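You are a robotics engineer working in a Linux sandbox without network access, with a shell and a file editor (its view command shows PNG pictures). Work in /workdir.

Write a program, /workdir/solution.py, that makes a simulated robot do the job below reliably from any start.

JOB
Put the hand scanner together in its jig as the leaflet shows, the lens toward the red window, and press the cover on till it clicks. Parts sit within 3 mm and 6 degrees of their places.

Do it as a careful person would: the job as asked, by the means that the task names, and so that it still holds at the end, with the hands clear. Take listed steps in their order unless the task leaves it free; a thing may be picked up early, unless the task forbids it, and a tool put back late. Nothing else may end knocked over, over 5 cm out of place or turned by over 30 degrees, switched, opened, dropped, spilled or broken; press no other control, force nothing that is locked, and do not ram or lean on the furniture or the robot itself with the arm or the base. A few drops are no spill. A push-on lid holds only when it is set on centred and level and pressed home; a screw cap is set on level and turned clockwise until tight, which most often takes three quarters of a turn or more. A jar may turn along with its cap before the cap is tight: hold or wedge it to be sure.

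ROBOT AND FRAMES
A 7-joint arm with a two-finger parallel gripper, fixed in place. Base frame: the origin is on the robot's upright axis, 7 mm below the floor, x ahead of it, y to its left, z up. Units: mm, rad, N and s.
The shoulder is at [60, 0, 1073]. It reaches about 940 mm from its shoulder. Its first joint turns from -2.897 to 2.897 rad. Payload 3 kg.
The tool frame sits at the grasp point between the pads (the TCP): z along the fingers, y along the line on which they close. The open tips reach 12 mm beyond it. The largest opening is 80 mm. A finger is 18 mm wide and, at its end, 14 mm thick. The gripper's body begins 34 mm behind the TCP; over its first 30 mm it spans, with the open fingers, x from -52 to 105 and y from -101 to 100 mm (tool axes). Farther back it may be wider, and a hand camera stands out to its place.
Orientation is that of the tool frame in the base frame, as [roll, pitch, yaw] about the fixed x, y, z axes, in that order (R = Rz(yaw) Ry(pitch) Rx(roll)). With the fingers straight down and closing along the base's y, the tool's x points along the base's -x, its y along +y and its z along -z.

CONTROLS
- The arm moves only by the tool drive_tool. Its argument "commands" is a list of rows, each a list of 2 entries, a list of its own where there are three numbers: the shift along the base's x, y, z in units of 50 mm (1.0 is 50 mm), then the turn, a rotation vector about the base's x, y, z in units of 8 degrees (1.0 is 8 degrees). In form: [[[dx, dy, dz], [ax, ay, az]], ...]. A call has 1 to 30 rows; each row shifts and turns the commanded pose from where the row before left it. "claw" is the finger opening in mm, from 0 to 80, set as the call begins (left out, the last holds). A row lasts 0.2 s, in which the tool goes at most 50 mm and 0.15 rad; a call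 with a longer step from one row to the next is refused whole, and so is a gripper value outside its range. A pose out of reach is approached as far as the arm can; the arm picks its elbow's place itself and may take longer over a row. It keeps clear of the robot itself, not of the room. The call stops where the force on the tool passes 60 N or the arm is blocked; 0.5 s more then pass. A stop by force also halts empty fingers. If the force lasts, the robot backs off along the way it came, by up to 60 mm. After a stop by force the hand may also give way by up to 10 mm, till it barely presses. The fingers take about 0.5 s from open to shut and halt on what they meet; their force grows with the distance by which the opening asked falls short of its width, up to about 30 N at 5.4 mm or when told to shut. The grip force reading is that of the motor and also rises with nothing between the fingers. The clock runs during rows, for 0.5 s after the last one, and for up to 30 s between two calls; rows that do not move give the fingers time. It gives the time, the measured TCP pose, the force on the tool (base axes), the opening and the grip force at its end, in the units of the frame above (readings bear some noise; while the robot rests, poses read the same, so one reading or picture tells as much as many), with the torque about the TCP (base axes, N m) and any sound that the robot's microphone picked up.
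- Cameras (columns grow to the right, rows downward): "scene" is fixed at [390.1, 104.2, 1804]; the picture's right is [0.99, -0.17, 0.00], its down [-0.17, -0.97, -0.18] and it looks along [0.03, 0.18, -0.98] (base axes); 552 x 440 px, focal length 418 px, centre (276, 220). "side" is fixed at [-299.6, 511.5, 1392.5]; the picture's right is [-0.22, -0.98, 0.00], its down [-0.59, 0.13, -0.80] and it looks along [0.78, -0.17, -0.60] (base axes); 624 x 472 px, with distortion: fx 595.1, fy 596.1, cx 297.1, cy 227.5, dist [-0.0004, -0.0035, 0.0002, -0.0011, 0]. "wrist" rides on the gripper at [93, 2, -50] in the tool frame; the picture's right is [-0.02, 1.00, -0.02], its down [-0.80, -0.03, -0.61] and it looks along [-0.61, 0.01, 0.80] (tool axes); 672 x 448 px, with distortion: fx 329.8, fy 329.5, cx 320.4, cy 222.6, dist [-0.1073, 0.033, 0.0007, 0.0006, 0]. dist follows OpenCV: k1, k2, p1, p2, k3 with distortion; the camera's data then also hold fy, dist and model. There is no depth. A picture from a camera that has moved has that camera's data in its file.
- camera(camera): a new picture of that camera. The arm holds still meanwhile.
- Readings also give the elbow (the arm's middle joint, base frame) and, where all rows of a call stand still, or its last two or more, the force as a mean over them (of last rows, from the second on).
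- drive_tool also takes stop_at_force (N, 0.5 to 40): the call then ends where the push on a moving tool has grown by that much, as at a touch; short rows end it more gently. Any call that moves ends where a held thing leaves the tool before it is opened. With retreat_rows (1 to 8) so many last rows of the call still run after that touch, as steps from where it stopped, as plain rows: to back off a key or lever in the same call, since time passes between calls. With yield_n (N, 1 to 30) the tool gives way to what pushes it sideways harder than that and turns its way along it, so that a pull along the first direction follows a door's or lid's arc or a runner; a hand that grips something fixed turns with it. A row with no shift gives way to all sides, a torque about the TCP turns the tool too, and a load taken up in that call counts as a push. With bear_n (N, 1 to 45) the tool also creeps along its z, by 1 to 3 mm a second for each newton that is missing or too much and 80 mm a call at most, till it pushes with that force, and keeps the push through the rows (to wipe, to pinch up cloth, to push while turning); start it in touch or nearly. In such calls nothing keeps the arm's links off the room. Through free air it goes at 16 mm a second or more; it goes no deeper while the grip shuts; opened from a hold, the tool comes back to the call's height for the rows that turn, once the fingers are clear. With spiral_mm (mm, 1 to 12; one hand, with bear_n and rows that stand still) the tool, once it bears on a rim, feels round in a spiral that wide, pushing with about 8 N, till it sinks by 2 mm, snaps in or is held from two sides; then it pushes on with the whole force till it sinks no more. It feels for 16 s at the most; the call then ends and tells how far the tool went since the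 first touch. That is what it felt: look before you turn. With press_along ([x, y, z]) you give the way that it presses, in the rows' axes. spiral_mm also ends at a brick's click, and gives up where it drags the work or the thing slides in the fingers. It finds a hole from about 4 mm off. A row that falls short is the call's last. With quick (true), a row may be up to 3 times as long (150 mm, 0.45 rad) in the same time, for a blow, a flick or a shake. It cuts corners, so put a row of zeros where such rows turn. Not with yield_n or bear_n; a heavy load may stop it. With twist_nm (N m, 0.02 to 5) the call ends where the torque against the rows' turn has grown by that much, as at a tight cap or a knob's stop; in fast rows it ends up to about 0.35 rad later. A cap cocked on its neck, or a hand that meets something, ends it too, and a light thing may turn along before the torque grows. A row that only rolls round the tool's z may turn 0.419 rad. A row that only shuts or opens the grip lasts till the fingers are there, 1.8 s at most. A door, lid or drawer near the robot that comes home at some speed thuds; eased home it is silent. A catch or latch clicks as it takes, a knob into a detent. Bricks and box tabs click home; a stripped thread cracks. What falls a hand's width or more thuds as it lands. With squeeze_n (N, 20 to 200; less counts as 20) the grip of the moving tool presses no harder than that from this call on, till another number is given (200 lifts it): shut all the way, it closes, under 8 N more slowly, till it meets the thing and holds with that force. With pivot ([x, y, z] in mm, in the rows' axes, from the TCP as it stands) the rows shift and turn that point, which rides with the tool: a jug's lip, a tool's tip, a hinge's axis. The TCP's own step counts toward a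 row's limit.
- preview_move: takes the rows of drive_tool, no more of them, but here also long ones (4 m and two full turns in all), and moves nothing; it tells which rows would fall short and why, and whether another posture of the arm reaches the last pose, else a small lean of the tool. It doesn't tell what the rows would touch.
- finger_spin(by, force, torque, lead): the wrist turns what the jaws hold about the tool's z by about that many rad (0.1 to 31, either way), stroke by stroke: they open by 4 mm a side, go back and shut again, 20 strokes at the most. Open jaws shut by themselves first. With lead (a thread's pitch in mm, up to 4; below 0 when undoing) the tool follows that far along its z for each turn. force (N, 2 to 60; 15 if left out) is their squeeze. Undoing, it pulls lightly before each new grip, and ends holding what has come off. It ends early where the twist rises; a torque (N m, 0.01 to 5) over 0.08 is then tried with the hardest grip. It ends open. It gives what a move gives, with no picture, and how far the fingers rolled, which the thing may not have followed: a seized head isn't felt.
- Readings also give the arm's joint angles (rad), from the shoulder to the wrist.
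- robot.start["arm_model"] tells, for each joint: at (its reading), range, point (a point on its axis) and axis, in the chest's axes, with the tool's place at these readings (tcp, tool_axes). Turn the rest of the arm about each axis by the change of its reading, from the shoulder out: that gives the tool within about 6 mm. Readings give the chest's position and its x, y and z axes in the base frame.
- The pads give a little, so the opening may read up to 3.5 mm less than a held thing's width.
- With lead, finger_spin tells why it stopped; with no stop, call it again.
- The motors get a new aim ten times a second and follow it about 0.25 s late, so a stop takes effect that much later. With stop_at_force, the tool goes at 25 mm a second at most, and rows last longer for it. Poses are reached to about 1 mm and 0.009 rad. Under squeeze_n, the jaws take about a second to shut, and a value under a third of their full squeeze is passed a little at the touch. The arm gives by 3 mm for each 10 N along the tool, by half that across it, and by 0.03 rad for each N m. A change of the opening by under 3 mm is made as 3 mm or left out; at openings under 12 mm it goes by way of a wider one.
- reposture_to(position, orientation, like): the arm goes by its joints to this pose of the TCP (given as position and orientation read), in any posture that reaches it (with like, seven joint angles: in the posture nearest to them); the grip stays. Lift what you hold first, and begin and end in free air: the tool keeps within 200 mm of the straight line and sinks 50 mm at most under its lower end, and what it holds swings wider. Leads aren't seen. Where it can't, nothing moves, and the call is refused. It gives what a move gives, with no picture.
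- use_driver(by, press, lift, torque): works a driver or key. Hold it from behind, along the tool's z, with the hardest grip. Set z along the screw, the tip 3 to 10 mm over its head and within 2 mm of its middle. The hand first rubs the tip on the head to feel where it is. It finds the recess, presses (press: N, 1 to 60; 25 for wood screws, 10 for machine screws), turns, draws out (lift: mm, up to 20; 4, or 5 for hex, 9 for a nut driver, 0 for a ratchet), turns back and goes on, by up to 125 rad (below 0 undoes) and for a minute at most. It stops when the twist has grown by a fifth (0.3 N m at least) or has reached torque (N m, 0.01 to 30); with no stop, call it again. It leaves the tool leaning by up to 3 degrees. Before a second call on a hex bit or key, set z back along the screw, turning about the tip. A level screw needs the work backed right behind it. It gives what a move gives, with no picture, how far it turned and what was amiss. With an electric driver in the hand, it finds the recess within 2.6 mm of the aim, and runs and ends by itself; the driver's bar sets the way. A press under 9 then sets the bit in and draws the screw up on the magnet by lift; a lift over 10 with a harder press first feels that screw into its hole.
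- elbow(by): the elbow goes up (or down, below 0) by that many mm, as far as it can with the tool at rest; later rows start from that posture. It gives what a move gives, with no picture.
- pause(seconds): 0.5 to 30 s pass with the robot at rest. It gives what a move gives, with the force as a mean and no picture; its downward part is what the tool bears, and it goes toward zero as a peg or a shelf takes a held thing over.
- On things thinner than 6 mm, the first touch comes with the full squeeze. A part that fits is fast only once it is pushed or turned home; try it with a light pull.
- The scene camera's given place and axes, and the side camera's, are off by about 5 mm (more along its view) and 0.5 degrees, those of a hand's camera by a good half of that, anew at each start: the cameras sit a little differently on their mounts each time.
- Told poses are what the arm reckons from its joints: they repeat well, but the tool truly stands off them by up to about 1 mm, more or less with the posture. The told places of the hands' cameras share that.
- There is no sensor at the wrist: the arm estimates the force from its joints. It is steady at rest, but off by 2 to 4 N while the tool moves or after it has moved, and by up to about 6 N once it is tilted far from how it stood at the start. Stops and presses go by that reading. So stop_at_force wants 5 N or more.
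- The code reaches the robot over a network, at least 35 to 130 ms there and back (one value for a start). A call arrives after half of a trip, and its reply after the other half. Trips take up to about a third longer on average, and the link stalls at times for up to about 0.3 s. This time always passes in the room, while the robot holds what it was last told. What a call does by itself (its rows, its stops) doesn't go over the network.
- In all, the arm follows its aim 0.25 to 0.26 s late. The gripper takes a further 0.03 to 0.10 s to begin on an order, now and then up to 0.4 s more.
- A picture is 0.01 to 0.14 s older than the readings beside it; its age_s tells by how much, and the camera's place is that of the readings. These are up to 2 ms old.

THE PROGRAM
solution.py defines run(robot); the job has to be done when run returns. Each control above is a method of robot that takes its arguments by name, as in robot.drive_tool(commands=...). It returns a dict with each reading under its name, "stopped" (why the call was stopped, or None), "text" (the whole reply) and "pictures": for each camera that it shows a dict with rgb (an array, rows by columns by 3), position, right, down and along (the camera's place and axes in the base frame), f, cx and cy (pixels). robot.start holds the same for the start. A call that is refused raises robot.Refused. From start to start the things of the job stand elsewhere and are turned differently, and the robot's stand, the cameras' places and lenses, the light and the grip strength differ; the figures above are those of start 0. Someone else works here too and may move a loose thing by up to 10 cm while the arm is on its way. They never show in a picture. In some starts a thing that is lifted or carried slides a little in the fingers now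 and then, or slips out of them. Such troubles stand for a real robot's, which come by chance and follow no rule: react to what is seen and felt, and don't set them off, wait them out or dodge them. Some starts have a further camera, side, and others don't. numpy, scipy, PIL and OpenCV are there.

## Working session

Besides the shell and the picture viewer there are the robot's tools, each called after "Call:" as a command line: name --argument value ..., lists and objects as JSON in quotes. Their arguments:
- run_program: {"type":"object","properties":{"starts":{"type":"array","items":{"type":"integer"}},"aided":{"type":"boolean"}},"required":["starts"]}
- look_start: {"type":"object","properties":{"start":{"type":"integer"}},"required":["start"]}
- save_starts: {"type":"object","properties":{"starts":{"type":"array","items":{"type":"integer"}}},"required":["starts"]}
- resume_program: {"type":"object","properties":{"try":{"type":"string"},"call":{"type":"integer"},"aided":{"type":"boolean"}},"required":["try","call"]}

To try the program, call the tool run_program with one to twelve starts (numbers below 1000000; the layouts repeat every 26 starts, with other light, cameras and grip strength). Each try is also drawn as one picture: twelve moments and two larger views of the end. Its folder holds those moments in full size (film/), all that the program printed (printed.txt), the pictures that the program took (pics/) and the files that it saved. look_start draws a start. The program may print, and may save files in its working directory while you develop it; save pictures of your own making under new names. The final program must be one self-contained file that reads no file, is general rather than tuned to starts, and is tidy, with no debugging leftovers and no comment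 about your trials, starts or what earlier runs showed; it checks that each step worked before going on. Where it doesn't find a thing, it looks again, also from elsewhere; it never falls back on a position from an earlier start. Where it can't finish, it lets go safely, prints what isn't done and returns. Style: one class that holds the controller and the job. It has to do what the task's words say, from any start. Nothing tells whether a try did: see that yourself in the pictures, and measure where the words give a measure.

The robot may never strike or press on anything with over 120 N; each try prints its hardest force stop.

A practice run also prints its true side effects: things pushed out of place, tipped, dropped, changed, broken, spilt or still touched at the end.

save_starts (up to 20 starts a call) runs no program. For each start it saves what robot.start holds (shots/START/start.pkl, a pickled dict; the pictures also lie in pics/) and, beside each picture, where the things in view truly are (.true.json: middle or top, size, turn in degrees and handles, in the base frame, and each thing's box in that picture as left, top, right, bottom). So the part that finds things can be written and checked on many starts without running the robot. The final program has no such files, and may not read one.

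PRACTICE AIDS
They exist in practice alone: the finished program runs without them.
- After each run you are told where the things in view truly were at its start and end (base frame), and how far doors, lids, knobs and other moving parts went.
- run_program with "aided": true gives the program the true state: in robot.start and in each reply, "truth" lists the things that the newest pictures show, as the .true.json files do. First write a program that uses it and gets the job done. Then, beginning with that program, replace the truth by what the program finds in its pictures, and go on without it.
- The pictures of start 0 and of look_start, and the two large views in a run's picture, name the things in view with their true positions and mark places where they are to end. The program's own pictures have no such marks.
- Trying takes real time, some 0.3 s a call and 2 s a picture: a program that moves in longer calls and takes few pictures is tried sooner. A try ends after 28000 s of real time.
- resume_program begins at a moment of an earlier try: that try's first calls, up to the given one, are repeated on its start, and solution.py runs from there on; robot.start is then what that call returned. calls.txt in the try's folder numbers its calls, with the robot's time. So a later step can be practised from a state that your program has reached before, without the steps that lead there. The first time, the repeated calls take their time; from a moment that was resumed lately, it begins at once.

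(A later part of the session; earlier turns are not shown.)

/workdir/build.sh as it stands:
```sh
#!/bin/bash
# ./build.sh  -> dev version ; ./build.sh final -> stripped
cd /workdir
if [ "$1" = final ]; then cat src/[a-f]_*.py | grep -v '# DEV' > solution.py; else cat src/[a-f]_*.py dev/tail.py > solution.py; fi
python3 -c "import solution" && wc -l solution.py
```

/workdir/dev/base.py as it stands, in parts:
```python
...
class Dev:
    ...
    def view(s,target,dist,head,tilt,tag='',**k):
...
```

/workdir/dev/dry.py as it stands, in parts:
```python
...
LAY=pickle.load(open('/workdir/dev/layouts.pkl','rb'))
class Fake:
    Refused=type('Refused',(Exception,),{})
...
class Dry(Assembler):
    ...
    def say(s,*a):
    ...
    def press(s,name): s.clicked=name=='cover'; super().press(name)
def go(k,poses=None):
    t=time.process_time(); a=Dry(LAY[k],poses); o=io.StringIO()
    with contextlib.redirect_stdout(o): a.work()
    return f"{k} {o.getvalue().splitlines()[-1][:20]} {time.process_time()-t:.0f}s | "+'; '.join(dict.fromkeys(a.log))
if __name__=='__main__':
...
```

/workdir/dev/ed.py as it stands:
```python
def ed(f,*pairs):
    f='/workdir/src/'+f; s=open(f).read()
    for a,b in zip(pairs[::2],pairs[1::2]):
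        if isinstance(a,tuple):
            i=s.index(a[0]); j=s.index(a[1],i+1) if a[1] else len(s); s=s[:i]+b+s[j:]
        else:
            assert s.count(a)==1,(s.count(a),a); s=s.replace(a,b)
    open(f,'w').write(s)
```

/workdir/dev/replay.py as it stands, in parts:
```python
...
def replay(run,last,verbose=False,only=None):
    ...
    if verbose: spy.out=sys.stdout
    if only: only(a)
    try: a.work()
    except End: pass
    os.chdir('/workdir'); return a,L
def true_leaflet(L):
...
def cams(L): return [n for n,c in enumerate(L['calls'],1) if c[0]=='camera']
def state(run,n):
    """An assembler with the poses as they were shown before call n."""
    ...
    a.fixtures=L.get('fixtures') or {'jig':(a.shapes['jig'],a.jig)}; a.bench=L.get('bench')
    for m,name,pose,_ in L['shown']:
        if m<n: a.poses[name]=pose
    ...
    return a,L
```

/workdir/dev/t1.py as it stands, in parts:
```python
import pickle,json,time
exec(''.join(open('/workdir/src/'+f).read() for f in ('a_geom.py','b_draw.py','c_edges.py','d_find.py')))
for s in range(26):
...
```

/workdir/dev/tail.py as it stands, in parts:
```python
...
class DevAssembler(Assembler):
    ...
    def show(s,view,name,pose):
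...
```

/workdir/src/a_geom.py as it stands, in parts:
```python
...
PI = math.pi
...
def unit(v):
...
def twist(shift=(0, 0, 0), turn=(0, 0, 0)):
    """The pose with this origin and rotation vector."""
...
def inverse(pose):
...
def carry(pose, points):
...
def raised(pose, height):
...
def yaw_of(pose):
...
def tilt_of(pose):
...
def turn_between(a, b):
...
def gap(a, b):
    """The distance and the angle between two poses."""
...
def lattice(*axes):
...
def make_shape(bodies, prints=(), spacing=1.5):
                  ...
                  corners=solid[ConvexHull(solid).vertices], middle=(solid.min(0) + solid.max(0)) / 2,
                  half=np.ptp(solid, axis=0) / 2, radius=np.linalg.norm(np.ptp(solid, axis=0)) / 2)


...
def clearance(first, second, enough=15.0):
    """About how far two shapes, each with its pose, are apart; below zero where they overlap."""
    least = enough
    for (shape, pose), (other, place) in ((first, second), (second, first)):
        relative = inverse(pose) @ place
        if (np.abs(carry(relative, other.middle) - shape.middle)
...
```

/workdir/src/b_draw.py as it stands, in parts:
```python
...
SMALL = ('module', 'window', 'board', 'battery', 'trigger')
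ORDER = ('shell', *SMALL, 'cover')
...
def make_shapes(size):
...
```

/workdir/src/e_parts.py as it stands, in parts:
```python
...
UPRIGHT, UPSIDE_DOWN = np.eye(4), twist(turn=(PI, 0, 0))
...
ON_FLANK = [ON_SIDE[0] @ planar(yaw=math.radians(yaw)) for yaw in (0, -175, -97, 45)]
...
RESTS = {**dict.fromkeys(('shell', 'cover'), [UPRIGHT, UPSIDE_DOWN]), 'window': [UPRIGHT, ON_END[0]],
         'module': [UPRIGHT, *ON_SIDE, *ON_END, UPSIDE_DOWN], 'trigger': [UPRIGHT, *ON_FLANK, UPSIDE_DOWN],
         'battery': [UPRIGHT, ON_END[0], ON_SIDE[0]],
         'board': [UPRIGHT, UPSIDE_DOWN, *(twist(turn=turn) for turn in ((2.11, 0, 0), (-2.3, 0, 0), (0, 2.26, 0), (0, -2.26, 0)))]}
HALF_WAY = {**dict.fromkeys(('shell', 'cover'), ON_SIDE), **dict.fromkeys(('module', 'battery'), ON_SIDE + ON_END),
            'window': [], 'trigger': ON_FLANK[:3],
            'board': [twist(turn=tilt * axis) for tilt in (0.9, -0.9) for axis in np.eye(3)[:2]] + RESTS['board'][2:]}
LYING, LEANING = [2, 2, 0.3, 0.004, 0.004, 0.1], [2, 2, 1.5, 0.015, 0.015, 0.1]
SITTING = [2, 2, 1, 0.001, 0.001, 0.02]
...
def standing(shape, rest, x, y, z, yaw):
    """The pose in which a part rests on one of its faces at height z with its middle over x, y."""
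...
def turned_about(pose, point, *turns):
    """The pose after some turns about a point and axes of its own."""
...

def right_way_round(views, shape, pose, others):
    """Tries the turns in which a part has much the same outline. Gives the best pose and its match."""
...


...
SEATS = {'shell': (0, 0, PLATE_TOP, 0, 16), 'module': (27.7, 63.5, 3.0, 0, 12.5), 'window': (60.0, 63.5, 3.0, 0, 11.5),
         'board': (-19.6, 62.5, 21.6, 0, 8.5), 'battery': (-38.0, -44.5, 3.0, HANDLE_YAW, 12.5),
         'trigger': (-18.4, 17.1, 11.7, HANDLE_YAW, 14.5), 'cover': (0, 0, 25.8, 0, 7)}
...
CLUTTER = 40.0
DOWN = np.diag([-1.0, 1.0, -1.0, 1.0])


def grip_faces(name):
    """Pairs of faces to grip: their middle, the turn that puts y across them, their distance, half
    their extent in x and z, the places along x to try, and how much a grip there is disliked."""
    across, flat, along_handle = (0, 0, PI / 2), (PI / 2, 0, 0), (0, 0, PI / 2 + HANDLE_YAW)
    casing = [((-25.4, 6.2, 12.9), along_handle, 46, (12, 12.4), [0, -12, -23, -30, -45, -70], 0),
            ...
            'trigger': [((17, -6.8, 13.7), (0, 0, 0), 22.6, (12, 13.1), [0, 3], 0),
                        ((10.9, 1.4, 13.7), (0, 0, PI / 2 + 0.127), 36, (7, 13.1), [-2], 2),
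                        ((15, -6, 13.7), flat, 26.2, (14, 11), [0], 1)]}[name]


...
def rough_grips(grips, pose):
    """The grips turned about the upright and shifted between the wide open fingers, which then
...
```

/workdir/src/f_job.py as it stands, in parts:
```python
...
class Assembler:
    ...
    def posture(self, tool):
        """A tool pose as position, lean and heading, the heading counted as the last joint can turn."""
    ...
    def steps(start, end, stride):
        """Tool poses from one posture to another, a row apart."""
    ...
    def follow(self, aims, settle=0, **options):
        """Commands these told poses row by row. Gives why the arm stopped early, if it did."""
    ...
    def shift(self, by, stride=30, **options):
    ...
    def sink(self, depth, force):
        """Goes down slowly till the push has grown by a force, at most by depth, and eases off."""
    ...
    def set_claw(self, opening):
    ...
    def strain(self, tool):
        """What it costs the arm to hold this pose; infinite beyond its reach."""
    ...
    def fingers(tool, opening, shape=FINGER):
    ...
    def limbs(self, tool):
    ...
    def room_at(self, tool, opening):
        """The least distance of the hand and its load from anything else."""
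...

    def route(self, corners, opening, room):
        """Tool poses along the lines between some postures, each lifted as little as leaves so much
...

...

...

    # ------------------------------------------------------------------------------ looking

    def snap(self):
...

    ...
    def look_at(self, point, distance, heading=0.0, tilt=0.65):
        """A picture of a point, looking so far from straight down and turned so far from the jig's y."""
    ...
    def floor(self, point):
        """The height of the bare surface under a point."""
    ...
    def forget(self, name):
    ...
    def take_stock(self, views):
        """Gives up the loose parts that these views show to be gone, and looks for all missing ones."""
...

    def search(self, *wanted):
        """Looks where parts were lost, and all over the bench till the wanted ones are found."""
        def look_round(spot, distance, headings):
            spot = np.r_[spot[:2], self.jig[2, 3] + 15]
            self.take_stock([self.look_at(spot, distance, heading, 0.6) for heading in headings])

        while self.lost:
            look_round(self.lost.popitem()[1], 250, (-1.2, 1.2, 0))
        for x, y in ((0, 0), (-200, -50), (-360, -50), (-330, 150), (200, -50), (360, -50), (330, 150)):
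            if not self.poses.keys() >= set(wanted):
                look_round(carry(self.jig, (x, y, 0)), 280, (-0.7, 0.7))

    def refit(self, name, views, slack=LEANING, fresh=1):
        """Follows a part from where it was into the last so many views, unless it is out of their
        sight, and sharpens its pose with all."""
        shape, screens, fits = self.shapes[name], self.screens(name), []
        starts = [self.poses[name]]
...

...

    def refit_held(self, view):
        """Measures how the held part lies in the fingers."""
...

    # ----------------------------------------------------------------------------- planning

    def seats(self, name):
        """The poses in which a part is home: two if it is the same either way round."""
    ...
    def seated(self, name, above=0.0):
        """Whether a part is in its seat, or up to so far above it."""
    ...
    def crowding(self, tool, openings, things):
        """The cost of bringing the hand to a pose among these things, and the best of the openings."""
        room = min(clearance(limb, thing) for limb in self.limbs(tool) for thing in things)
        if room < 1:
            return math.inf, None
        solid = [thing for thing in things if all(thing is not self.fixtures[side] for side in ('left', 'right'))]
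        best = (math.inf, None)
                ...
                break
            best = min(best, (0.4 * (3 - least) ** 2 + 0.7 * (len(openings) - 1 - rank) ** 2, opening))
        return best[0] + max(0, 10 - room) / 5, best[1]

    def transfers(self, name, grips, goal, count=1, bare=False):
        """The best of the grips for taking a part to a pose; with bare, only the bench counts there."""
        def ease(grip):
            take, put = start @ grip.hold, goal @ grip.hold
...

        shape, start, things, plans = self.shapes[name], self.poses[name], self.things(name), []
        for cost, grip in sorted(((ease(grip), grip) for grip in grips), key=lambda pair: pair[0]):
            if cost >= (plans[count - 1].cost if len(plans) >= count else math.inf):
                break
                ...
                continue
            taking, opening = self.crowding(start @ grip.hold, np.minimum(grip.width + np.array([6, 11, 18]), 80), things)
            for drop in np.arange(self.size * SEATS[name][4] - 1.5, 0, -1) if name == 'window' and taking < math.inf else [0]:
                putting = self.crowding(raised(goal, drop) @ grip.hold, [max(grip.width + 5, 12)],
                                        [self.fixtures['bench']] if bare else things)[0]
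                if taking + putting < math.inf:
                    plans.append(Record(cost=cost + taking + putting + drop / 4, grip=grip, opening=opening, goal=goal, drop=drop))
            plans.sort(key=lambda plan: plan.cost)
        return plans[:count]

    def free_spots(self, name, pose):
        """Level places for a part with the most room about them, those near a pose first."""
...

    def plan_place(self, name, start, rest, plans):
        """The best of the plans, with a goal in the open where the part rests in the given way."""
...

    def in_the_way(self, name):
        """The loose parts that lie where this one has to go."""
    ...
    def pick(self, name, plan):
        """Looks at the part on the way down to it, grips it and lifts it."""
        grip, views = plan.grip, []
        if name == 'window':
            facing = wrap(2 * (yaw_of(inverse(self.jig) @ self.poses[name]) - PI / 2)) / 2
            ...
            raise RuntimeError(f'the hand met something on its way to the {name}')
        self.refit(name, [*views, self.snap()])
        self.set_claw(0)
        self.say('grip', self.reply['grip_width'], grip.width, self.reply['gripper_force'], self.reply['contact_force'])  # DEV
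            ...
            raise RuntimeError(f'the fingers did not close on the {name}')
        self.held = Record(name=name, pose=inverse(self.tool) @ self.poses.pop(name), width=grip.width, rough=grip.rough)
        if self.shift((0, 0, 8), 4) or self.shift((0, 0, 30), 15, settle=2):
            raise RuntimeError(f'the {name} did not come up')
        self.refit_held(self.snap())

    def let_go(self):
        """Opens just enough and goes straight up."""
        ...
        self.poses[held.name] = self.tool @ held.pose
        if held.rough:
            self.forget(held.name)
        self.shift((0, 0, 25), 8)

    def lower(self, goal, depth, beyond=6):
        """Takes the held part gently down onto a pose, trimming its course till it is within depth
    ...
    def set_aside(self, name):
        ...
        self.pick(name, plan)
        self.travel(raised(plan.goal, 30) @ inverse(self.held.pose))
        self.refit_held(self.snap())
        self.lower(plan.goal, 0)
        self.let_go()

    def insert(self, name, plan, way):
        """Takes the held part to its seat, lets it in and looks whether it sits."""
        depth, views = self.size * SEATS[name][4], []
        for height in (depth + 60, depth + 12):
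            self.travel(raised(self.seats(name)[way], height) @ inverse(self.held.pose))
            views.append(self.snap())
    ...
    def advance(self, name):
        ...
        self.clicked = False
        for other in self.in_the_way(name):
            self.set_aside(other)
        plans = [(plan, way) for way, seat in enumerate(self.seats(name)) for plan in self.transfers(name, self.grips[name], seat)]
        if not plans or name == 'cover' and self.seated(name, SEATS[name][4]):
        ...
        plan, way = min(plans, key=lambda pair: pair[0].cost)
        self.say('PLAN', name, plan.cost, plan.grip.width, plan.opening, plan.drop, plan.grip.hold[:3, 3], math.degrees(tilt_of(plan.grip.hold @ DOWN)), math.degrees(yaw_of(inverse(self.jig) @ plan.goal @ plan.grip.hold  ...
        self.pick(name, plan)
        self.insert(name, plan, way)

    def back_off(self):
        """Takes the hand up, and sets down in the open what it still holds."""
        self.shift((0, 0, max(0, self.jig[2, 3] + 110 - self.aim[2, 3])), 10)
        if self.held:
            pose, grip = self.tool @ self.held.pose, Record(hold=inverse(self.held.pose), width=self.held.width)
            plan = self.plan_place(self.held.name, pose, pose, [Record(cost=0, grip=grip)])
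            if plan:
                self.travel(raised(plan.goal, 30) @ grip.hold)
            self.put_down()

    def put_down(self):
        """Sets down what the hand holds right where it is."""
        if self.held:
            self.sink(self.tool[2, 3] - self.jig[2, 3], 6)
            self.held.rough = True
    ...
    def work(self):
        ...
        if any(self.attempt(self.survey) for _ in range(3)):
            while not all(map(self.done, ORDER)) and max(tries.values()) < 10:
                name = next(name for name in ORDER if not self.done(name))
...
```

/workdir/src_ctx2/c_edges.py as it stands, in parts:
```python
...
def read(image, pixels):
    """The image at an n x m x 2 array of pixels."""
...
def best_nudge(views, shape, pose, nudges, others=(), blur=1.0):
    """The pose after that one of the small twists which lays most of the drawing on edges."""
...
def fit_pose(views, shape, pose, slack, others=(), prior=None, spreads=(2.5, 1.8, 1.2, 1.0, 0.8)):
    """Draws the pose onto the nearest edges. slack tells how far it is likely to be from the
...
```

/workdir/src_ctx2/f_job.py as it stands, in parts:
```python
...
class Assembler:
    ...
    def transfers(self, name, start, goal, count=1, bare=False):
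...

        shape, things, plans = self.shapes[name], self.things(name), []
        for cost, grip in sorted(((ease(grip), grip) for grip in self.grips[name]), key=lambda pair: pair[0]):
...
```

```bash
cd /workdir/dev; export OMP_NUM_THREADS=1 OPENBLAS_NUM_THREADS=1; sed -i "s/^    for m,name,pose,_ in L\['shown'\]:/    for S,_ in a.fixtures.values(): vars(S).setdefault('name','')\n&/" replay.py; python3 fnd.py 019_11:module:68 019_21:trigger:258 019_21:trigger:277 019_21:trigger:304 019_21:trigger:406 019_21:trigger:408,410 019_11:module:70,72 019_11:module:74,76
```

```text
019_11:module:68 True -0.13 [true [-220.5 179.7 16.7] 6.4 90] 0.29 [28.3 58.8 11.2] 0.13
019_11:module:68 False 0.68 [true [0.1 -0.1 -0.3] 1.0 90] 89.35 [310.1 50.5 12.9] 3.60
019_21:trigger:258 True 0.92 [true [-0.0 -0.8 -0.5] -1.2 90] 89.04 [374.1 11.8 17.6] 2.22
019_21:trigger:258 False 0.88 [true [-0.0 -0.8 -0.5] -1.2 90] 89.04 [374.1 11.8 17.6] 2.47
019_21:trigger:277 True 0.88 [true [0.5 -0.8 0.2] 59.8 180] 179.73 [-169.1 -74.3 27.5] 2.60
019_21:trigger:277 False 0.83 [true [0.5 -0.8 0.2] 61.2 180] 179.74 [-169.1 -74.3 27.5] 2.34
019_21:trigger:304 True 0.89 [true [0.8 -0.5 0.1] 0.4 90] 90.61 [-169.6 -53.2 18.7] 2.71
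019_21:trigger:304 False 0.86 [true [0.8 -0.5 0.1] 0.4 90] 90.62 [-169.6 -53.2 18.7] 2.37
019_21:trigger:406 True 0.81 [true [0.6 -1.3 0.7] 44.6 90] 90.37 [-175.1 -63.6 8.0] 2.51
019_21:trigger:406 False 0.78 [true [0.6 -1.3 0.7] 44.6 90] 90.37 [-175.1 -63.6 8.0] 2.28
019_21:trigger:408,410 True 0.83 [true [-0.0 -1.0 0.1] 46.0 90] 90.33 [-175.7 -63.6 7.1] 1.69
019_21:trigger:408,410 False 0.50 [true [10.7 -1.3 0.2] -135.2 90] 89.24 [-131.6 -56.5 7.3] 2.48
019_11:module:70,72 True -0.10 [true [-223.1 181.8 17.0] 11.8 90] 0.41 [25.0 58.6 11.6] 0.10
019_11:module:70,72 False 0.38 [true [-122.4 -58.4 14.2] 140.5 90] 179.70 [264.4 -55.5 46.4] 2.43
019_11:module:74,76 True -0.14 [true [-222.9 184.1 16.4] 11.5 90] 0.18 [23.7 60.4 10.9] 0.08
019_11:module:74,76 False 0.36 [true [-367.8 413.8 1.2] -5.6 90] 90.25 [-252.3 142.5 17.4] 2.63
```

```bash
cd /workdir; cat > /tmp/e2.py <<'E'
import sys; sys.path.insert(0,'dev')
from ed import ed
ed('f_job.py',
("    def route(self","    # ------------------------------------------------------------------------------ looking"),
'''    def route(self, corners, opening, ends, reach):
        """Tool poses along the lines between some postures, each lifted as little as leaves room and,
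        if asked, is within reach. Less room will do near ends that have less. None if there is no way."""
        def fits(tool, margin=0):
            room = min(10 if self.held else 14, *(room + 0.3 * math.dist(tool[:2, 3], end[:2, 3]) for end, room in ends))
            return self.room_at(tool, opening) >= room - margin and (margin or not reach or self.strain(tool) < math.inf)

        line, heights = [tool for a, b in zip(corners, corners[1:]) for tool in self.steps(a, b, 10)], []
        for tool in line:
            heights.append(next((tool[2, 3] + lift for lift in range(0, 200, 6) if fits(raised(tool, lift))), None))
            if heights[-1] is None:
                return None
        way = [corners[0], *map(self.posture, line)]
        apart = np.abs(np.arange(len(way))[:, None] - np.arange(len(way)))
        lifts = (np.r_[corners[0][2], heights] - 10 * np.maximum(apart - 2, 0)).max(1) - np.array(way)[:, 2]
        way = [way[0], *(way + np.outer(lifts, np.eye(6)[2])), way[-1]]
        route = [tool for a, b in zip(way, way[1:]) for tool in self.steps(a, b, 15)]
        return route if all(fits(tool, 2) for tool in route) else None

    def travel(self, goal, **options):
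        """Goes to a pose by the plainest and lowest way that keeps clear of everything."""
        start, end = self.posture(self.tool), self.posture(goal)
        opening = options.get('claw', self.reply['grip_width'])
        if opening > self.reply['grip_width'] + 3 and self.room_at(self.tool, opening) < 3:
            self.travel(goal)
            self.set_claw(opening)
            return
        ends = [(self.tool, self.room_at(self.tool, opening) - 1), (goal, max(self.room_at(goal, opening), 0) - 1)]
        for reach, lean, front in itertools.product((True, False), (1, 0.4), (math.inf, -20, -90)):
            corners = [start, start.copy(), end.copy(), end]
            for corner in corners[1:3]:
                corner[2] = min(start[2], end[2]) if self.held else corner[2]
                corner[:3] -= self.jig[:3, 1] * max(0, carry(inverse(self.jig), corner[:3])[1] - front)
                corner[3:5] *= lean
            route = self.route(corners, opening, ends, reach)
            if route is not None:
                if not reach: self.say('tight route')  # DEV
                break
        else:
            raise RuntimeError('there is no clear way for the hand')
        back = self.told @ inverse(self.tool)
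        stopped = self.follow([back @ tool for tool in route[::-2 if self.held else -3][::-1]], 2, **options)
        distance, angle = gap(self.tool, goal)
        if distance > 8 or angle > 0.06:
            raise RuntimeError(f'the arm did not get where it was sent ({stopped})')

    def rise(self):
        """Goes straight up till the hand and its load are clear."""
        heights = (h for h in range(12, 60, 3) if self.room_at(raised(self.tool, h), self.reply['grip_width']) > 10)
        return self.shift((0, 0, next(heights, 60)), 5, settle=2)

''',
("    def search(self","    def refit(self"),
'''    def search(self, *wanted):
        """Looks where parts were lost, and all over the bench till the wanted ones are found."""
        def look_round(spot, distance, headings, tilt=0.6):
            spot = np.r_[spot[:2], self.jig[2, 3] + 15]
            self.take_stock([self.look_at(spot, distance, heading, tilt) for heading in headings])

        for name, spot in list(self.lost.items()):
            for distance, headings, tilt in ((250, (-1.2, 1.2, 0), 0.6), (210, (0.6, 2.4, -0.6), 0.3)):
                if name in self.lost:
                    look_round(spot, distance, headings, tilt)
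            self.lost.pop(name, None)
        for x, y in ((0, 0), (-200, -50), (-360, -50), (-330, 150), (200, -50), (360, -50), (330, 150)):
            if not self.poses.keys() >= set(wanted):
                look_round(carry(self.jig, (x, y, 0)), 280, (-0.7, 0.7))

''',
("    def refit_held(self","    # ----------------------------------------------------------------------------- planning"),
'''    def fit_held(self, view, before):
        """The held part's pose and match, as found from one guess."""
        name, tool = self.held.name, view.tool
        shape, screens = self.shapes[name], self.screens(name)
        sight = unit(carry(before, shape.middle) - view.pose[:3, 3])
        pad = tool[:3, 1]
        edge_on = name == 'window' and abs(pad @ before[:3, 0]) > 0.7
        ways = np.array([np.r_[pad, 0, 0, 0], np.r_[0, 0, 1, 0, 0, 0], np.r_[np.cross(pad, (before - tool)[:3, 3]), pad]])
        turns = [0] if edge_on else np.linspace(-4, 4, 17) / shape.radius
        pose = best_nudge([view], shape, before, lattice(np.linspace(-2, 2, 9), np.linspace(-7, 7, 29), turns) @ ways, screens)
        if name == 'board':
            turned = [turned_about(before, shape.blocks[1].mean(0), (0, 0, yaw)) for yaw in np.linspace(-0.45, 0.45, 13)]
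            pose = max([pose, *turned], key=lambda pose: fit_pose([view], shape, pose, LEANING, screens)[1])
        if edge_on:
            slack = np.diag(np.square([0.15, 0.15, 2, 0.003, 0.003, 0.003]))
            slack[:3, :3] += 4 * np.outer(pad, pad)
            slack[3:, 3:] += 0.01 ** 2 * (np.eye(3) - np.outer(pad, pad))
        else:
            slack = np.diag(np.square([3, 3, 3, 0.03, 0.03, 0.03]))
            if gap(pose, tool @ self.held.pose)[0] < 1.5 and gap(before, tool @ self.held.pose)[1] < 0.01:
                slack[:3, :3] -= (9 - 0.3 ** 2) * np.outer(sight, sight)
        return fit_pose([view], shape, pose, slack, screens)

    def refit_held(self, view):
        """Measures how the held part lies in the fingers. Where it matches less well than it did, it
        may have swung between them."""
        held, fits = self.held, []
        if held.rough:
            return
        for swing in np.array([0, 6, -6, 12, -12, 18, -18]) / self.shapes[held.name].radius:
            pose, match = self.fit_held(view, view.tool @ twist(turn=(0, swing, 0)) @ held.pose)
            fits.append((match - 0.05 * bool(swing), match, pose))
            if fits[-1][0] > 0.88 * (held.match or 0.65):
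                break
        _, match, pose = max(fits, key=lambda fit: fit[0])
        self.say('held', held.name, match, len(fits), (inverse(view.tool) @ pose - held.pose)[:3, 3], np.degrees(turn_between(held.pose, inverse(view.tool) @ pose)))  # DEV
        self.show(view, held.name, pose)  # DEV
        if match < max(0.33 + 0.07 * (held.name in SMALL), 0.6 * held.match):
            held.rough = True
            raise RuntimeError(f'the {held.name} does not lie in the fingers as it should')
        held.pose, held.match = inverse(view.tool) @ pose, held.match or match

''',
'''    def transfers(self, name, grips, goal, count=1, bare=False):
        """The best of the grips for taking a part to a pose; with bare, only the bench counts there."""''',
'''    def transfers(self, name, grips, start, goal, count=1, bare=False):
        """The best plans for taking a part from pose to pose; with bare, only the bench counts at the goal."""''',
"shape, start, things, plans = self.shapes[name], self.poses[name], self.things(name), []","shape, things, plans = self.shapes[name], self.things(name), []",
'''            for drop in np.arange(self.size * SEATS[name][4] - 1.5, 0, -1) if name == 'window' and taking < math.inf else [0]:
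''','''            slotted = name == 'window' and taking < math.inf and not bare
            for drop in np.arange(self.size * SEATS[name][4] - 1.5, 0, -1) if slotted else [0]:
''',
'''plans.append(Record(cost=cost + taking + putting + drop / 4, grip=grip, opening=opening, goal=goal, drop=drop))''',
'''plans.append(Record(cost=cost + taking + putting + drop / 4, grip=grip, opening=opening,
                                        start=start, goal=goal, drop=drop))''',
'0.4 * (3 - least) ** 2','0.7 * (3 - least) ** 2',
'''    def free_spots(self''','''    def plan_home(self, name, start):
        """The best plan for taking a part straight to its seat."""
        return cheapest(plan for seat in self.seats(name) for plan in self.transfers(name, self.grips[name], start, seat))

    def free_spots(self''',
("    def plan_place(self","    def in_the_way"),
'''    def plan_place(self, name, rest, plans, onward):
        """The best of the plans, with a goal in the open where the part rests in the given way.
        onward tells what it costs to go on from a goal."""
        def cost_at(goal, plan):
            tool = goal @ plan.grip.hold
            cost = plan.cost + self.strain(tool)
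            return cost + (cost < math.inf and self.crowding(tool, [min(plan.grip.width + 8, 80)], things)[0])

        shape, things, best = self.shapes[name], self.things(name), NO_PLAN
        crowd = [(self.shapes['shell'], self.seats('shell')[0]), *self.screens(name)]
        for spot in self.free_spots(name, plans[0].start) if plans else ():
            for yaw in yaw_of(self.jig) + SEATS[name][3] - yaw_of(rest) + np.arange(12) * PI / 6:
                goal = standing(shape, rest, *spot[:2], self.floor(spot), yaw)
                if min(clearance((shape, raised(goal, 3)), thing) for thing in crowd) > 2.5:
                    plan = cheapest(Record(**{**vars(plan), 'cost': cost_at(goal, plan), 'goal': goal}) for plan in plans)
                    if plan.cost < best.cost:
                        plan.cost += onward(goal)
                    best = cheapest([best, plan])
            if best is not NO_PLAN:
                break
        return best

    def plan_aside(self, name):
        """A plan for setting a part down in the open: upright if that can be, else half way to upright,
        else as it lies."""
        def turnings(start, rest, count=1, grips=self.grips[name]):
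            return [plan for pose in alike(shape, start)
                    for plan in self.transfers(name, grips, pose, standing(shape, rest, *self.jig[:3, 3], 0), count, True)]

        def stages():
            yield UPRIGHT, turnings(start, UPRIGHT, 25), lambda goal: self.plan_home(name, goal).cost
            for rest in half_way:
                yield rest, turnings(start, rest, 25), lambda goal: cheapest(turnings(goal, UPRIGHT)).cost
            yield (start, self.transfers(name, rough_grips(self.grips[name], start), start, start, 25, True),
                   lambda goal: cheapest(plan for rest in (UPRIGHT, *half_way) for plan in turnings(goal, rest)).cost
                   if tilt_of(start) > 0.5 else self.plan_home(name, goal).cost)

        shape, start = self.shapes[name], self.poses[name]
        half_way = HALF_WAY[name] if tilt_of(start) > 0.5 else []
        for stage in stages():
            plan = self.plan_place(name, *stage)
            if plan is not NO_PLAN:
                return plan
        self.forget(name)
        raise RuntimeError(f'there is no way to take the {name} as it lies')

''',
"        grip, views = plan.grip, []\n","        grip, views, self.poses[name] = plan.grip, [], plan.start\n",
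'''        self.refit(name, [*views, self.snap()])
''','''        if grip.shallow and not self.sink(7, 6):
            raise RuntimeError(f'the fingers did not get down beside the {name}')
        self.refit(name, [*views, self.snap()])
''',
("        self.held = Record(name=name","        self.refit_held(self.snap())"),
'''        self.held = Record(name=name, pose=inverse(self.tool) @ self.poses.pop(name), width=grip.width,
                           rough=grip.rough, match=0.0)
        if self.rise():
            raise RuntimeError(f'the {name} did not come up')
''',
'''        if held.rough:
            self.forget(held.name)
        self.shift((0, 0, 25), 8)
''','''        self.rise()
        if held.rough:
            self.forget(held.name)
''',
'''        self.travel(raised(plan.goal, 30) @ inverse(self.held.pose))
        self.refit_held(self.snap())
        self.lower(plan.goal, 0)
        self.let_go()
''','''        self.travel(raised(plan.goal, 12) @ inverse(self.held.pose))
        self.refit_held(self.snap())
        self.lower(plan.goal, 0)
        self.held.rough = True
        self.let_go()
        self.search(name)
''',
"def insert(self, name, plan, way):","def insert(self, name, plan):",
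'''        for height in (depth + 60, depth + 12):
''','''        way = np.argmin([gap(seat, plan.goal)[1] for seat in self.seats(name)])
        for height in (depth + 27, depth + 9):
''',
("        plans = [(plan, way) for way","        self.say('PLAN'"),
'''        plan = self.plan_home(name, self.poses[name])
        if plan is NO_PLAN or name == 'cover' and self.seated(name, SEATS[name][4]):
            self.set_aside(name)
            return
''',
'''        for other in self.in_the_way(name):
            self.set_aside(other)
''','''        for other in self.in_the_way(name)[:1]:
            self.set_aside(other)
            return
''',
"self.insert(name, plan, way)","self.insert(name, plan)",
("    def back_off","    def put_down"),
'''    def back_off(self):
        """Takes the hand up, and sets down in the open what it still holds."""
        if not self.held:
            self.shift((0, 0, max(0, self.jig[2, 3] + 100 - self.aim[2, 3])), 10)
            return
        self.rise()
        self.shift((0, 0, 10 * self.held.rough))
        pose, grip = self.tool @ self.held.pose, Record(hold=inverse(self.held.pose), width=self.held.width)
        plan = self.plan_place(self.held.name, pose, [Record(cost=0, grip=grip, start=pose)], lambda goal: gap(goal, pose)[1])
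        if plan is not NO_PLAN:
            self.travel(raised(plan.goal, 25) @ grip.hold)
        self.put_down()

''',
'''            self.let_go()
            self.shift((0, 0, 50))
''','''            self.let_go()
            self.shift((0, 0, 40))
''',
"max(tries.values()) < 10","max(tries.values()) < 16")
ed('e_parts.py',
'''def right_way_round''','''def alike(shape, pose):
    """The poses that cannot be told from this one: a window that lies flat has no top edge."""
    count = 4 if shape.name == 'window' and tilt_of(pose) > 0.8 else 1
    return [turned_about(pose, shape.middle, (i * PI / 2, 0, 0)) for i in range(count)]


def right_way_round''',
'''DOWN = np.diag([-1.0, 1.0, -1.0, 1.0])
''','''DOWN = np.diag([-1.0, 1.0, -1.0, 1.0])
NO_PLAN = Record(cost=math.inf)


def cheapest(plans):
    return min([NO_PLAN, *plans], key=lambda plan: plan.cost)
''')
E
python3 /tmp/e2.py; ./build.sh; cat > dev/dry2.py <<'E'
# dry2.py LAYOUT part [rests]: a part in each of its rests at random places
from dry import *
k=int(sys.argv[1]); L=LAY[k]; shapes=make_shapes(L['size']); rng=np.random.default_rng(k); jobs=[]
for name in sys.argv[2:]:
    for i,rest in enumerate(RESTS[name]):
        if i==0: continue
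        for rep in range(3 if name=='window' else 1):
            while True:
                xy=rng.uniform((-380,-110),(380,70)); p=carry(L['jig'],(*xy,0)); P=standing(shapes[name],rest,*p,rng.uniform(0,7))
                if min(clearance((shapes[name],P),t) for t in [(shapes[n],q) for n,q in L['first'].items() if n!=name]+[L['fixtures'][f] for f in('jig','tray','leaflet')])>8: break
            jobs.append((name,i,xy.round(),P))
def f(j): return f'{j[0]} {j[1]} {j[2]} '+go(k,{j[0]:j[3]},j[0])
from multiprocessing import Pool
for l in Pool(2).imap(f,jobs): print(l)
E
python3 - <<'E'
s=open('/workdir/dev/dry.py').read()
s=s.replace("def go(k,poses=None):","def go(k,poses=None,only=None):").replace("    with contextlib","""    if only:
        for n in ORDER[:ORDER.index(only)]: a.poses[n]=a.true[n]=a.seats(n)[0]; a.pressed.add(n)
        done=a.done; a.done=lambda n:n!=only or done(n)
    with contextlib""").replace("'; '.join(dict.fromkeys(a.log))","'; '.join(list(dict.fromkeys(a.log))[:5])")
open('/workdir/dev/dry.py','w').write(s)
E
cd dev; export OMP_NUM_THREADS=1 OPENBLAS_NUM_THREADS=1; time python3 dry2.py 12 window trigger module battery board
```

```text
1749 solution.py
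Still running in the background as job /tmp/bash_jobs.1000/ba22454a0ce3 (pid 5632).
```

```bash
cat /tmp/bash_jobs.1000/ba22454a0ce3/stdout /tmp/bash_jobs.1000/ba22454a0ce3/stderr; ps aux | grep dry2 | head; cd /workdir
```

```text
1749 solution.py
agent     5668  0.0  0.0   4320  2660 ?        S    11:59   0:00 grep dry2
```

```bash
kill -- -$(cat /tmp/bash_jobs.1000/ba22454a0ce3/pid); cd /workdir/dev; export OMP_NUM_THREADS=1 OPENBLAS_NUM_THREADS=1; sed -i 's/print(l)$/print(l,flush=True)/' dry.py dry2.py; sed -i 's/^from multiprocessing import Pool$/if os.environ.get("PROF"):\n    import cProfile,pstats,signal; pr=cProfile.Profile(); signal.signal(signal.SIGALRM,lambda *a:sys.exit()); signal.alarm(150)\n    try: print(pr.runcall(f,jobs[0]))\n    finally: pstats.Stats(pr).sort_stats("cumtime").print_stats(22)\n    sys.exit()\n&/' dry2.py; PROF=1 python3 dry2.py 12 window | cut -c1-150 | grep -v '^$'
```

```text
window 1 [-244.  -47.] 12 Not done: the cover  144s | aside window 22.59
         100433339 function calls (100014535 primitive calls) in 145.345 seconds
   Ordered by: cumulative time
   List reduced from 432 to 22 due to restriction <22>
   ncalls  tottime  percall  cumtime  percall filename:lineno(function)
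        1    0.000    0.000  145.354  145.354 /workdir/dev/dry2.py:12(f)
        1    0.000    0.000  145.354  145.354 /workdir/dev/dry.py:34(go)
        1    0.000    0.000  144.372  144.372 /workdir/solution.py:1678(work)
        3    0.000    0.000  144.370   48.123 /workdir/solution.py:1668(attempt)
        2    0.000    0.000  144.370   72.185 /workdir/solution.py:1621(advance)
       26    0.509    0.020  142.232    5.470 /workdir/solution.py:1372(transfers)
       35    0.000    0.000  141.153    4.033 /workdir/solution.py:859(cheapest)
       11    0.000    0.000  141.065   12.824 /workdir/solution.py:1399(plan_home)
       31    0.000    0.000  141.060    4.550 /workdir/solution.py:1401(<genexpr>)
   106198    0.692    0.000  134.343    0.001 /workdir/solution.py:1358(crowding)
703597/284881    0.932    0.000  134.306    0.000 {built-in method builtins.min}
        1    0.000    0.000  132.512  132.512 /workdir/solution.py:1529(set_aside)
  4511306   52.480    0.000  131.837    0.000 /workdir/solution.py:200(clearance)
        1    0.000    0.000  131.162  131.162 /workdir/solution.py:1440(plan_aside)
        1    0.000    0.000  129.989  129.989 /workdir/solution.py:1418(plan_place)
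        9    0.000    0.000  129.890   14.432 /workdir/solution.py:1448(<lambda>)
  2857074    0.966    0.000   73.556    0.000 /workdir/solution.py:1360(<genexpr>)
  1741142    0.606    0.000   55.496    0.000 /workdir/solution.py:1366(<genexpr>)
  5556903   19.776    0.000   29.242    0.000 /workdir/solution.py:43(inverse)
  6748327   20.152    0.000   21.427    0.000 /workdir/solution.py:50(carry)
  7156677   15.892    0.000   15.892    0.000 {method 'reduce' of 'numpy.ufunc' objects}
  1190958    0.484    0.000   10.717    0.000 {method 'all' of 'numpy.ndarray' objects}
```

```bash
cd /workdir; cat > /tmp/e3.py <<'E'
import sys; sys.path.insert(0,'dev')
from ed import ed
ed('a_geom.py',
'''    least = enough
    for (shape, pose), (other, place) in ((first, second), (second, first)):
''','''    least, ((shape, pose), (other, place)) = enough, (first, second)
    if math.dist(pose.dot(shape.centre), place.dot(other.centre)) > shape.radius + other.radius + enough:
        return enough
    for (shape, pose), (other, place) in ((second, first), (first, second)):
''',
'''                  half=np.ptp(solid, axis=0) / 2,''','''                  centre=np.r_[(solid.min(0) + solid.max(0)) / 2, 1],
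                  half=np.ptp(solid, axis=0) / 2,''')
ed('f_job.py',
("            taking, opening = self.crowding","            plans.sort"),
'''            taking, opening = self.crowding(start @ grip.hold, np.minimum(grip.width + np.array([6, 11, 18]), 80), things)
            for drop in drops if taking < math.inf else ():
                putting = self.crowding(raised(goal, drop) @ grip.hold, [max(grip.width + 5, 12)],
                                        [self.fixtures['bench']] if bare else things)[0]
                if putting == math.inf:
                    break
                plans.append(Record(cost=cost + taking + putting + drop / 4, grip=grip, opening=opening,
                                    start=start, goal=goal, drop=drop))
''',
'''        shape, things, plans = self.shapes[name], self.things(name), []
''','''        shape, things, plans = self.shapes[name], self.things(name), []
        drops = np.arange(self.size * SEATS[name][4] - 1.5, 0, -1) if name == 'window' and not bare else [0]
''',
"if len(plans) >= count else math.inf)","if len(plans) >= count else 40)")
E
python3 /tmp/e3.py; ./build.sh; cd dev; python3 - <<'E'
s=open('replay.py').read()
s=s.replace("    for S,_ in a.fixtures.values(): vars(S).setdefault('name','')\n","    patch(a.fixtures)\n").replace("def state(run,n):","def patch(F):\n    for S,_ in F.values(): vars(S).setdefault('name',''); S.centre=np.r_[S.middle,1]\ndef state(run,n):")
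open('replay.py','w').write(s)
s=open('dry.py').read()
s=s.replace("class Fake:","for _L in LAY.values(): patch(_L['fixtures'])\nclass Fake:")
open('dry.py','w').write(s)
E
export OMP_NUM_THREADS=1 OPENBLAS_NUM_THREADS=1; timeout 550 python3 dry2.py 12 window trigger module battery board
```

```text
1753 solution.py
window 1 [-244.  -47.] 12 Not done: the cover  22s | aside window 22.59
window 1 [ 272. -109.] 12 Not done: the cover  15s | aside window 22.95
window 1 [-299.  -64.] 12 Not done: the cover  20s | aside window 22.51
trigger 1 [339.  56.] 12 Not done: trigger no 266s | aside trigger 3.11 rough
trigger 2 [-331.   59.] 12 Not done: trigger no 300s | aside trigger 3.60 rough; aside trigger 3.53 rough
```

```bash
cd /workdir/dev; export OMP_NUM_THREADS=1 OPENBLAS_NUM_THREADS=1; cat > t21.py <<'E'
from dry import *
L=LAY[12]; a=Dry(L)
for name in sys.argv[1:]:
  S=a.shapes[name]
  for i,rest in enumerate(RESTS[name]):
    out=[]
    for yaw in (0,1.57,3.14,4.7):
        P=standing(S,rest,*carry(a.jig,(-250,-60,0)),yaw+yaw_of(a.jig))
        out.append([round(cheapest(a.transfers(name,a.grips[name],P,standing(S,r,*a.jig[:3,3],0),1,True)).cost,1) for r in (UPRIGHT,*HALF_WAY[name])])
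    print(name,i,np.min(out,0),np.array(out)[:,0])
E
timeout 500 python3 t21.py trigger module battery board
```

```text
trigger 0 [0.4 inf inf inf] [0.4 0.4 0.4 0.4]
trigger 1 [inf 1.6 inf inf] [inf inf inf inf]
trigger 2 [inf inf 1.8 6.9] [inf inf inf inf]
trigger 3 [inf inf 6.8 1.8] [inf inf inf inf]
trigger 4 [inf 3.2 inf inf] [inf inf inf inf]
trigger 5 [inf inf inf inf] [inf inf inf inf]
module 0 [0.4 8.1 8.1 7.3 7.4] [0.4 0.4 0.4 0.4]
module 1 [7.9 0.8 inf 8.8 9.9] [7.9 9.1 9.5 8.4]
module 2 [7.9 inf 0.8 8.8 9.9] [9.4 8.4 7.9 9.1]
module 3 [7.4 8.8 8.8 0.6 inf] [8.1 7.6 7.4 7.5]
module 4 [7.4 9.6 9.6 inf 0.6] [7.4 8.  8.8 8.2]
module 5 [ inf 19.7 19.7  7.3  7.4] [inf inf inf inf]
battery 0 [ 0.4  6.3  6.3 12.4 12.4] [0.4 0.4 0.4 0.4]
battery 1 [11.5  9.7  9.7  3.4  inf] [14.4  inf 11.5  inf]
battery 2 [6.4 1.2 inf 9.7 9.7] [6.4 7.1 6.8 6.8]
board 0 [4.  6.  7.3 6.  6.  inf inf inf inf] [4. 4. 4. 4.]
board 1 [inf inf inf inf inf 7.  6.4 6.4 6.4] [inf inf inf inf]
board 2 [inf 8.  inf inf inf 4.3 inf inf inf] [inf inf inf inf]
board 3 [inf inf inf 9.8 inf inf 4.4 inf inf] [inf inf inf inf]
board 4 [inf inf 9.1 inf inf inf inf 4.3 inf] [inf inf inf inf]
board 5 [inf inf inf inf 9.1 inf inf inf 4.3] [inf inf inf inf]
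```

```bash
cd /workdir/dev; export OMP_NUM_THREADS=1 OPENBLAS_NUM_THREADS=1; cat > t22.py <<'E'
from dry import *
from collections import Counter
L=LAY[12]; a=Dry(L); name='trigger'; S=a.shapes[name]; print(a.size)
for i in (1,2,3,4):
    P=standing(S,RESTS[name][i],*carry(a.jig,(-250,-60,0)),yaw_of(a.jig)); G=standing(S,UPRIGHT,*a.jig[:3,3],0); C=Counter(); cl={}
    for g in a.grips[name]:
        if max(tilt_of(P@g.hold@DOWN),tilt_of(G@g.hold@DOWN))>1.25: continue
        c=min(clearance(f,(S,UPRIGHT)) for f in a.fingers(g.hold,g.width+4)); cl[round(g.width)]=max(cl.get(round(g.width),-9),c)
        B=[a.fixtures['bench']]
        C[round(g.width),'self' if c<.6 else 'take' if a.crowding(P@g.hold,[g.width+6],B)[0]==math.inf else 'put' if a.crowding(G@g.hold,[g.width+6],B)[0]==math.inf else 'ok']+=1
    print(i,dict(C),cl)
E
python3 t22.py
```

```text
0.9096110538653663
1 {(33, 'take'): 65, (33, 'put'): 31} {33: np.float64(2.0569173310681172)}
2 {(33, 'take'): 92} {33: np.float64(2.0569173310681172)}
3 {(21, 'self'): 170, (21, 'take'): 20} {21: np.float64(1.359219614399107)}
4 {(21, 'take'): 148, (33, 'take'): 64} {21: np.float64(1.909038894613463), 33: np.float64(2.0569173310681172)}
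```

```bash
cd /workdir; cat > /tmp/e4.py <<'E'
import sys; sys.path.insert(0,'dev')
from ed import ed
ed('e_parts.py',
("            'window': [], 'trigger': ON_FLANK","LYING, LEANING"),
'''            'window': [], 'trigger': ON_FLANK[:3], 'board': RESTS['board'][2:]}
''',
'''def right_way_round''','''def short_of(shape, rest, start):
    """How far a part has to be turned toward a rest: squat ones tip over the last of the way."""
    spare = math.acos(np.clip(rest[2, :3] @ start[2, :3], -1, 1)) - 1.2
    tips = 0 < spare < {'trigger': 0.45, 'board': 1.15}.get(shape.name, 0)
    return rest @ twist(turn=unit(np.cross(start[2, :3], rest[2, :3])) * spare * tips)


def right_way_round''',
'''                        ((10.9, 1.4, 13.7)''','''                        ((21, -6.8, 21), (0, 0, 0), 22.6, (8, 6), [0], 2),
                        ((10.9, 1.4, 13.7)''')
ed('f_job.py',
'''                goal = standing(shape, rest, *spot[:2], self.floor(spot), yaw)
                if min(clearance((shape, raised(goal, 3)), thing) for thing in crowd) > 2.5:''',
'''                goal, after = (standing(shape, way, *spot[:2], self.floor(spot), yaw) for way in (plans[0].goal, rest))
                if min(clearance((shape, raised(after, 3)), thing) for thing in crowd) > 2.5:''',
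'plan.cost += onward(goal)','plan.cost += onward(after)',
("        def turnings(","        def stages"),
'''        def turnings(start, rest, count=1):
            goal = standing(shape, short_of(shape, rest, start), *self.jig[:3, 3], 0)
            return [plan for pose in alike(shape, start) for plan in self.transfers(name, self.grips[name], pose, goal, count, True)]

''')
E
python3 /tmp/e4.py; ./build.sh; cd dev; export OMP_NUM_THREADS=1 OPENBLAS_NUM_THREADS=1; sed -i 's/standing(S,r,/standing(S,short_of(S,r,P),/' t21.py; timeout 500 python3 t21.py trigger board
```

```text
1760 solution.py
trigger 0 [ 0.4  6.2 16.4  4.9] [0.4 0.4 0.4 0.4]
trigger 1 [6.8 1.6 inf inf] [6.8 8.2 8.6 6.9]
trigger 2 [inf inf 1.8 5.4] [inf inf inf inf]
trigger 3 [inf inf 5.3 1.8] [inf inf inf inf]
trigger 4 [inf 3.2 inf inf] [inf inf inf inf]
trigger 5 [ inf  6.4 16.2  4.9] [inf inf inf inf]
board 0 [4.  9.9 9.2 9.9 9.3] [4. 4. 4. 4.]
board 1 [inf 7.  6.4 6.4 6.4] [inf inf inf inf]
board 2 [8.  4.3 7.8 inf inf] [8.2 9.8 9.2 8. ]
board 3 [8.  8.1 4.4 inf inf] [ 9.3  8.3  8.  10. ]
board 4 [8.1 inf inf 4.3 8. ] [9.7 9.1 8.2 8.1]
board 5 [8.2 inf inf 8.  4.3] [8.2 8.2 9.7 9.1]
```

```bash
cd /workdir; sed -i 's/((21, -6.8, 21), (0, 0, 0), 22.6, (8, 6), \[0\], 2)/((24, -6.8, 22), (0, 0, 0), 22.6, (6, 5), [0], 2)/' src/e_parts.py; ./build.sh; cd dev; export OMP_NUM_THREADS=1 OPENBLAS_NUM_THREADS=1;  timeout 100 python3 t21.py trigger; timeout 450 python3 dry2.py 12 trigger module battery board | sed 's/Not done: the cover/ok/'
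```

```text
1760 solution.py
trigger 0 [ 0.4  6.2 16.4  4.9] [0.4 0.4 0.4 0.4]
trigger 1 [6.8 1.6 inf inf] [6.8 8.2 8.6 6.9]
trigger 2 [inf inf 1.8 5.4] [inf inf inf inf]
trigger 3 [inf inf 5.3 1.8] [inf inf inf inf]
trigger 4 [inf 3.2 inf inf] [inf inf inf inf]
trigger 5 [ inf  6.4 16.2  4.9] [inf inf inf inf]
trigger 1 [-244.  -47.] 12 ok  6s | aside trigger 10.13
```

```bash
cd /workdir/dev; export OMP_NUM_THREADS=1 OPENBLAS_NUM_THREADS=1; cat > t22.py <<'E'
from dry import *
L=LAY[12]; a=Dry(L); name='trigger'; S=a.shapes[name]; B=a.fixtures['bench']
P=standing(S,RESTS[name][3],*carry(a.jig,(-250,-60,0)),yaw_of(a.jig)); G=standing(S,short_of(S,UPRIGHT,P),*a.jig[:3,3],0); R=[]
for g in a.grips[name]:
    le=[tilt_of(Q@g.hold@DOWN) for Q in (P,G)]
    if max(le)>1.25: continue
    c=[min(clearance(f,(S,UPRIGHT)) for f in a.fingers(g.hold,g.width+4))]+[min(clearance(f,B) for f in F) for Q in (P,G) for F in (a.fingers(Q@g.hold,g.width+6),a.limbs(Q@g.hold))]
    R.append((min(c),np.array(c),np.degrees(le),g.hold[:3,3],round(g.cost,1)))
for r in sorted(R,key=lambda r:-r[0])[:8]: print(*r[1:])
E
python3 t22.py
```

```text
[-0.1  0.1 15.  11.2  4.2] [12.2 58.9] [10.5 -6.2 22. ] 19.5
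[-0.3  9.7 15.  13.8  5.4] [30.7 39. ] [-0.6 -6.2 21.8] 8.4
[-0.3  8.  15.  12.2  3.8] [30.7 39. ] [ 1.1 -6.2 20.8] 4.7
[-0.3  6.3 15.  10.6  2.2] [30.7 39. ] [ 2.8 -6.2 19.8] 3.1
[-0.3  4.5 15.   9.1  0.7] [30.7 39. ] [ 4.5 -6.2 18.8] 2.2
[-0.3  7.  15.  12.8  4.4] [30.7 39. ] [ 2.1 -6.2 21.8] 4.3
[-0.3  5.3 15.  11.2  2.8] [30.7 39. ] [ 3.8 -6.2 20.8] 2.9
[-0.3  3.5 15.   9.7  1.3] [30.7 39. ] [ 5.5 -6.2 19.8] 2.1
```

```bash
cd /workdir; sed -i 's/((24, -6.8, 22), (0, 0, 0), 22.6, (6, 5), \[0\], 2)/((12, -5.6, 13.7), (0, 0, 0), 25.2, (17, 13.1), [0, 6], 8)/' src/e_parts.py; cat > /tmp/e5.py <<'E'
import sys; sys.path.insert(0,'dev')
from ed import ed
ed('f_job.py',
("        def ease(grip):","        shape, things, plans ="),
'''        def ease(grip, lean):
            take = start @ grip.hold
            failures = sum(distance < 15 and angle < 0.3 for distance, angle in (gap(take, tool) for tool in self.failed))
            return grip.cost + 4 * lean @ lean + 3 * failures + self.strain(take) + (0 if bare else self.strain(goal @ grip.hold))

''',
'''        for cost, grip in sorted(((ease(grip), grip) for grip in grips), key=lambda pair: pair[0]):
''','''        leans = np.arccos(np.clip([-grip.hold[:3, 2] for grip in grips] @ np.c_[start[2, :3], goal[2, :3]], -1, 1))
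        costs = [(ease(grip, lean), grip) for grip, lean in zip(grips, leans) if max(lean) < 1.25]
        for cost, grip in sorted(costs, key=lambda pair: pair[0]):
''',
'''        room = min(clearance(limb, thing) for limb in self.limbs(tool) for thing in things)
        if room < 1:
            return math.inf, None
''','''        room = math.inf
        for limb, thing in itertools.product(self.limbs(tool), things):
            room = min(room, clearance(limb, thing, 10))
            if room < 1:
                return math.inf, None
''',
'max(0, 10 - room) / 5','(10 - room) / 5')
E
python3 /tmp/e5.py; ./build.sh; cd dev; export OMP_NUM_THREADS=1 OPENBLAS_NUM_THREADS=1;  timeout 100 python3 t21.py trigger; timeout 450 python3 dry2.py 12 trigger module battery board | sed 's/Not done: the cover/ok/'
```

```text
1761 solution.py
trigger 0 [ 0.4  6.2 16.4  4.9] [0.4 0.4 0.4 0.4]
trigger 1 [6.8 1.6 inf inf] [6.8 8.2 8.6 6.9]
trigger 2 [inf inf 1.8 5.4] [inf inf inf inf]
trigger 3 [12.5  inf  5.3  1.8] [12.7 13.  12.5 12.6]
trigger 4 [inf 3.2 inf inf] [inf inf inf inf]
trigger 5 [ inf  6.4 16.2  4.9] [inf inf inf inf]
trigger 1 [-244.  -47.] 12 ok  5s | aside trigger 10.13
trigger 2 [ 272. -109.] 12 ok  26s | aside trigger 18.70; aside trigger 18.52
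trigger 3 [-299.  -64.] 12 ok  5s | aside trigger 15.55
trigger 4 [339.  56.] 12 ok  6s | aside trigger 10.25; aside trigger 11.54
trigger 5 [-331.   59.] 12 ok  7s | aside trigger 18.23; aside trigger 10.28; aside trigger 10.25
module 1 [-227.  -86.] 12 ok  5s | aside module 10.74
module 2 [-365.   60.] 12 ok  5s | aside module 9.59; aside module 11.18
module 3 [-302.  -37.] 12 ok  5s | aside module 10.12
module 4 [288.  63.] 12 ok  3s | aside module 11.03
module 5 [298.  15.] 12 ok  6s | aside module 32.35; aside module 12.99
battery 1 [209. -57.] 12 ok  4s | aside battery 22.10; PLAN battery 11.38
battery 2 [-236. -109.] 12 ok  3s | PLAN battery 10.98; tight route
board 1 [-231. -100.] 12 ok  7s | aside board 15.26; aside board 11.84; aside board 13.27
board 2 [-286.   56.] 12 ok  6s | aside board 12.27; aside board 14.99
board 3 [-320.  -97.] 12 ok  4s | aside board 12.27; PLAN board 19.27
board 4 [205. -32.] 12 ok  6s | aside board 15.02; aside board 16.63
board 5 [-349.  -38.] 12 ok  5s | aside board 13.90; aside board 18.70
```

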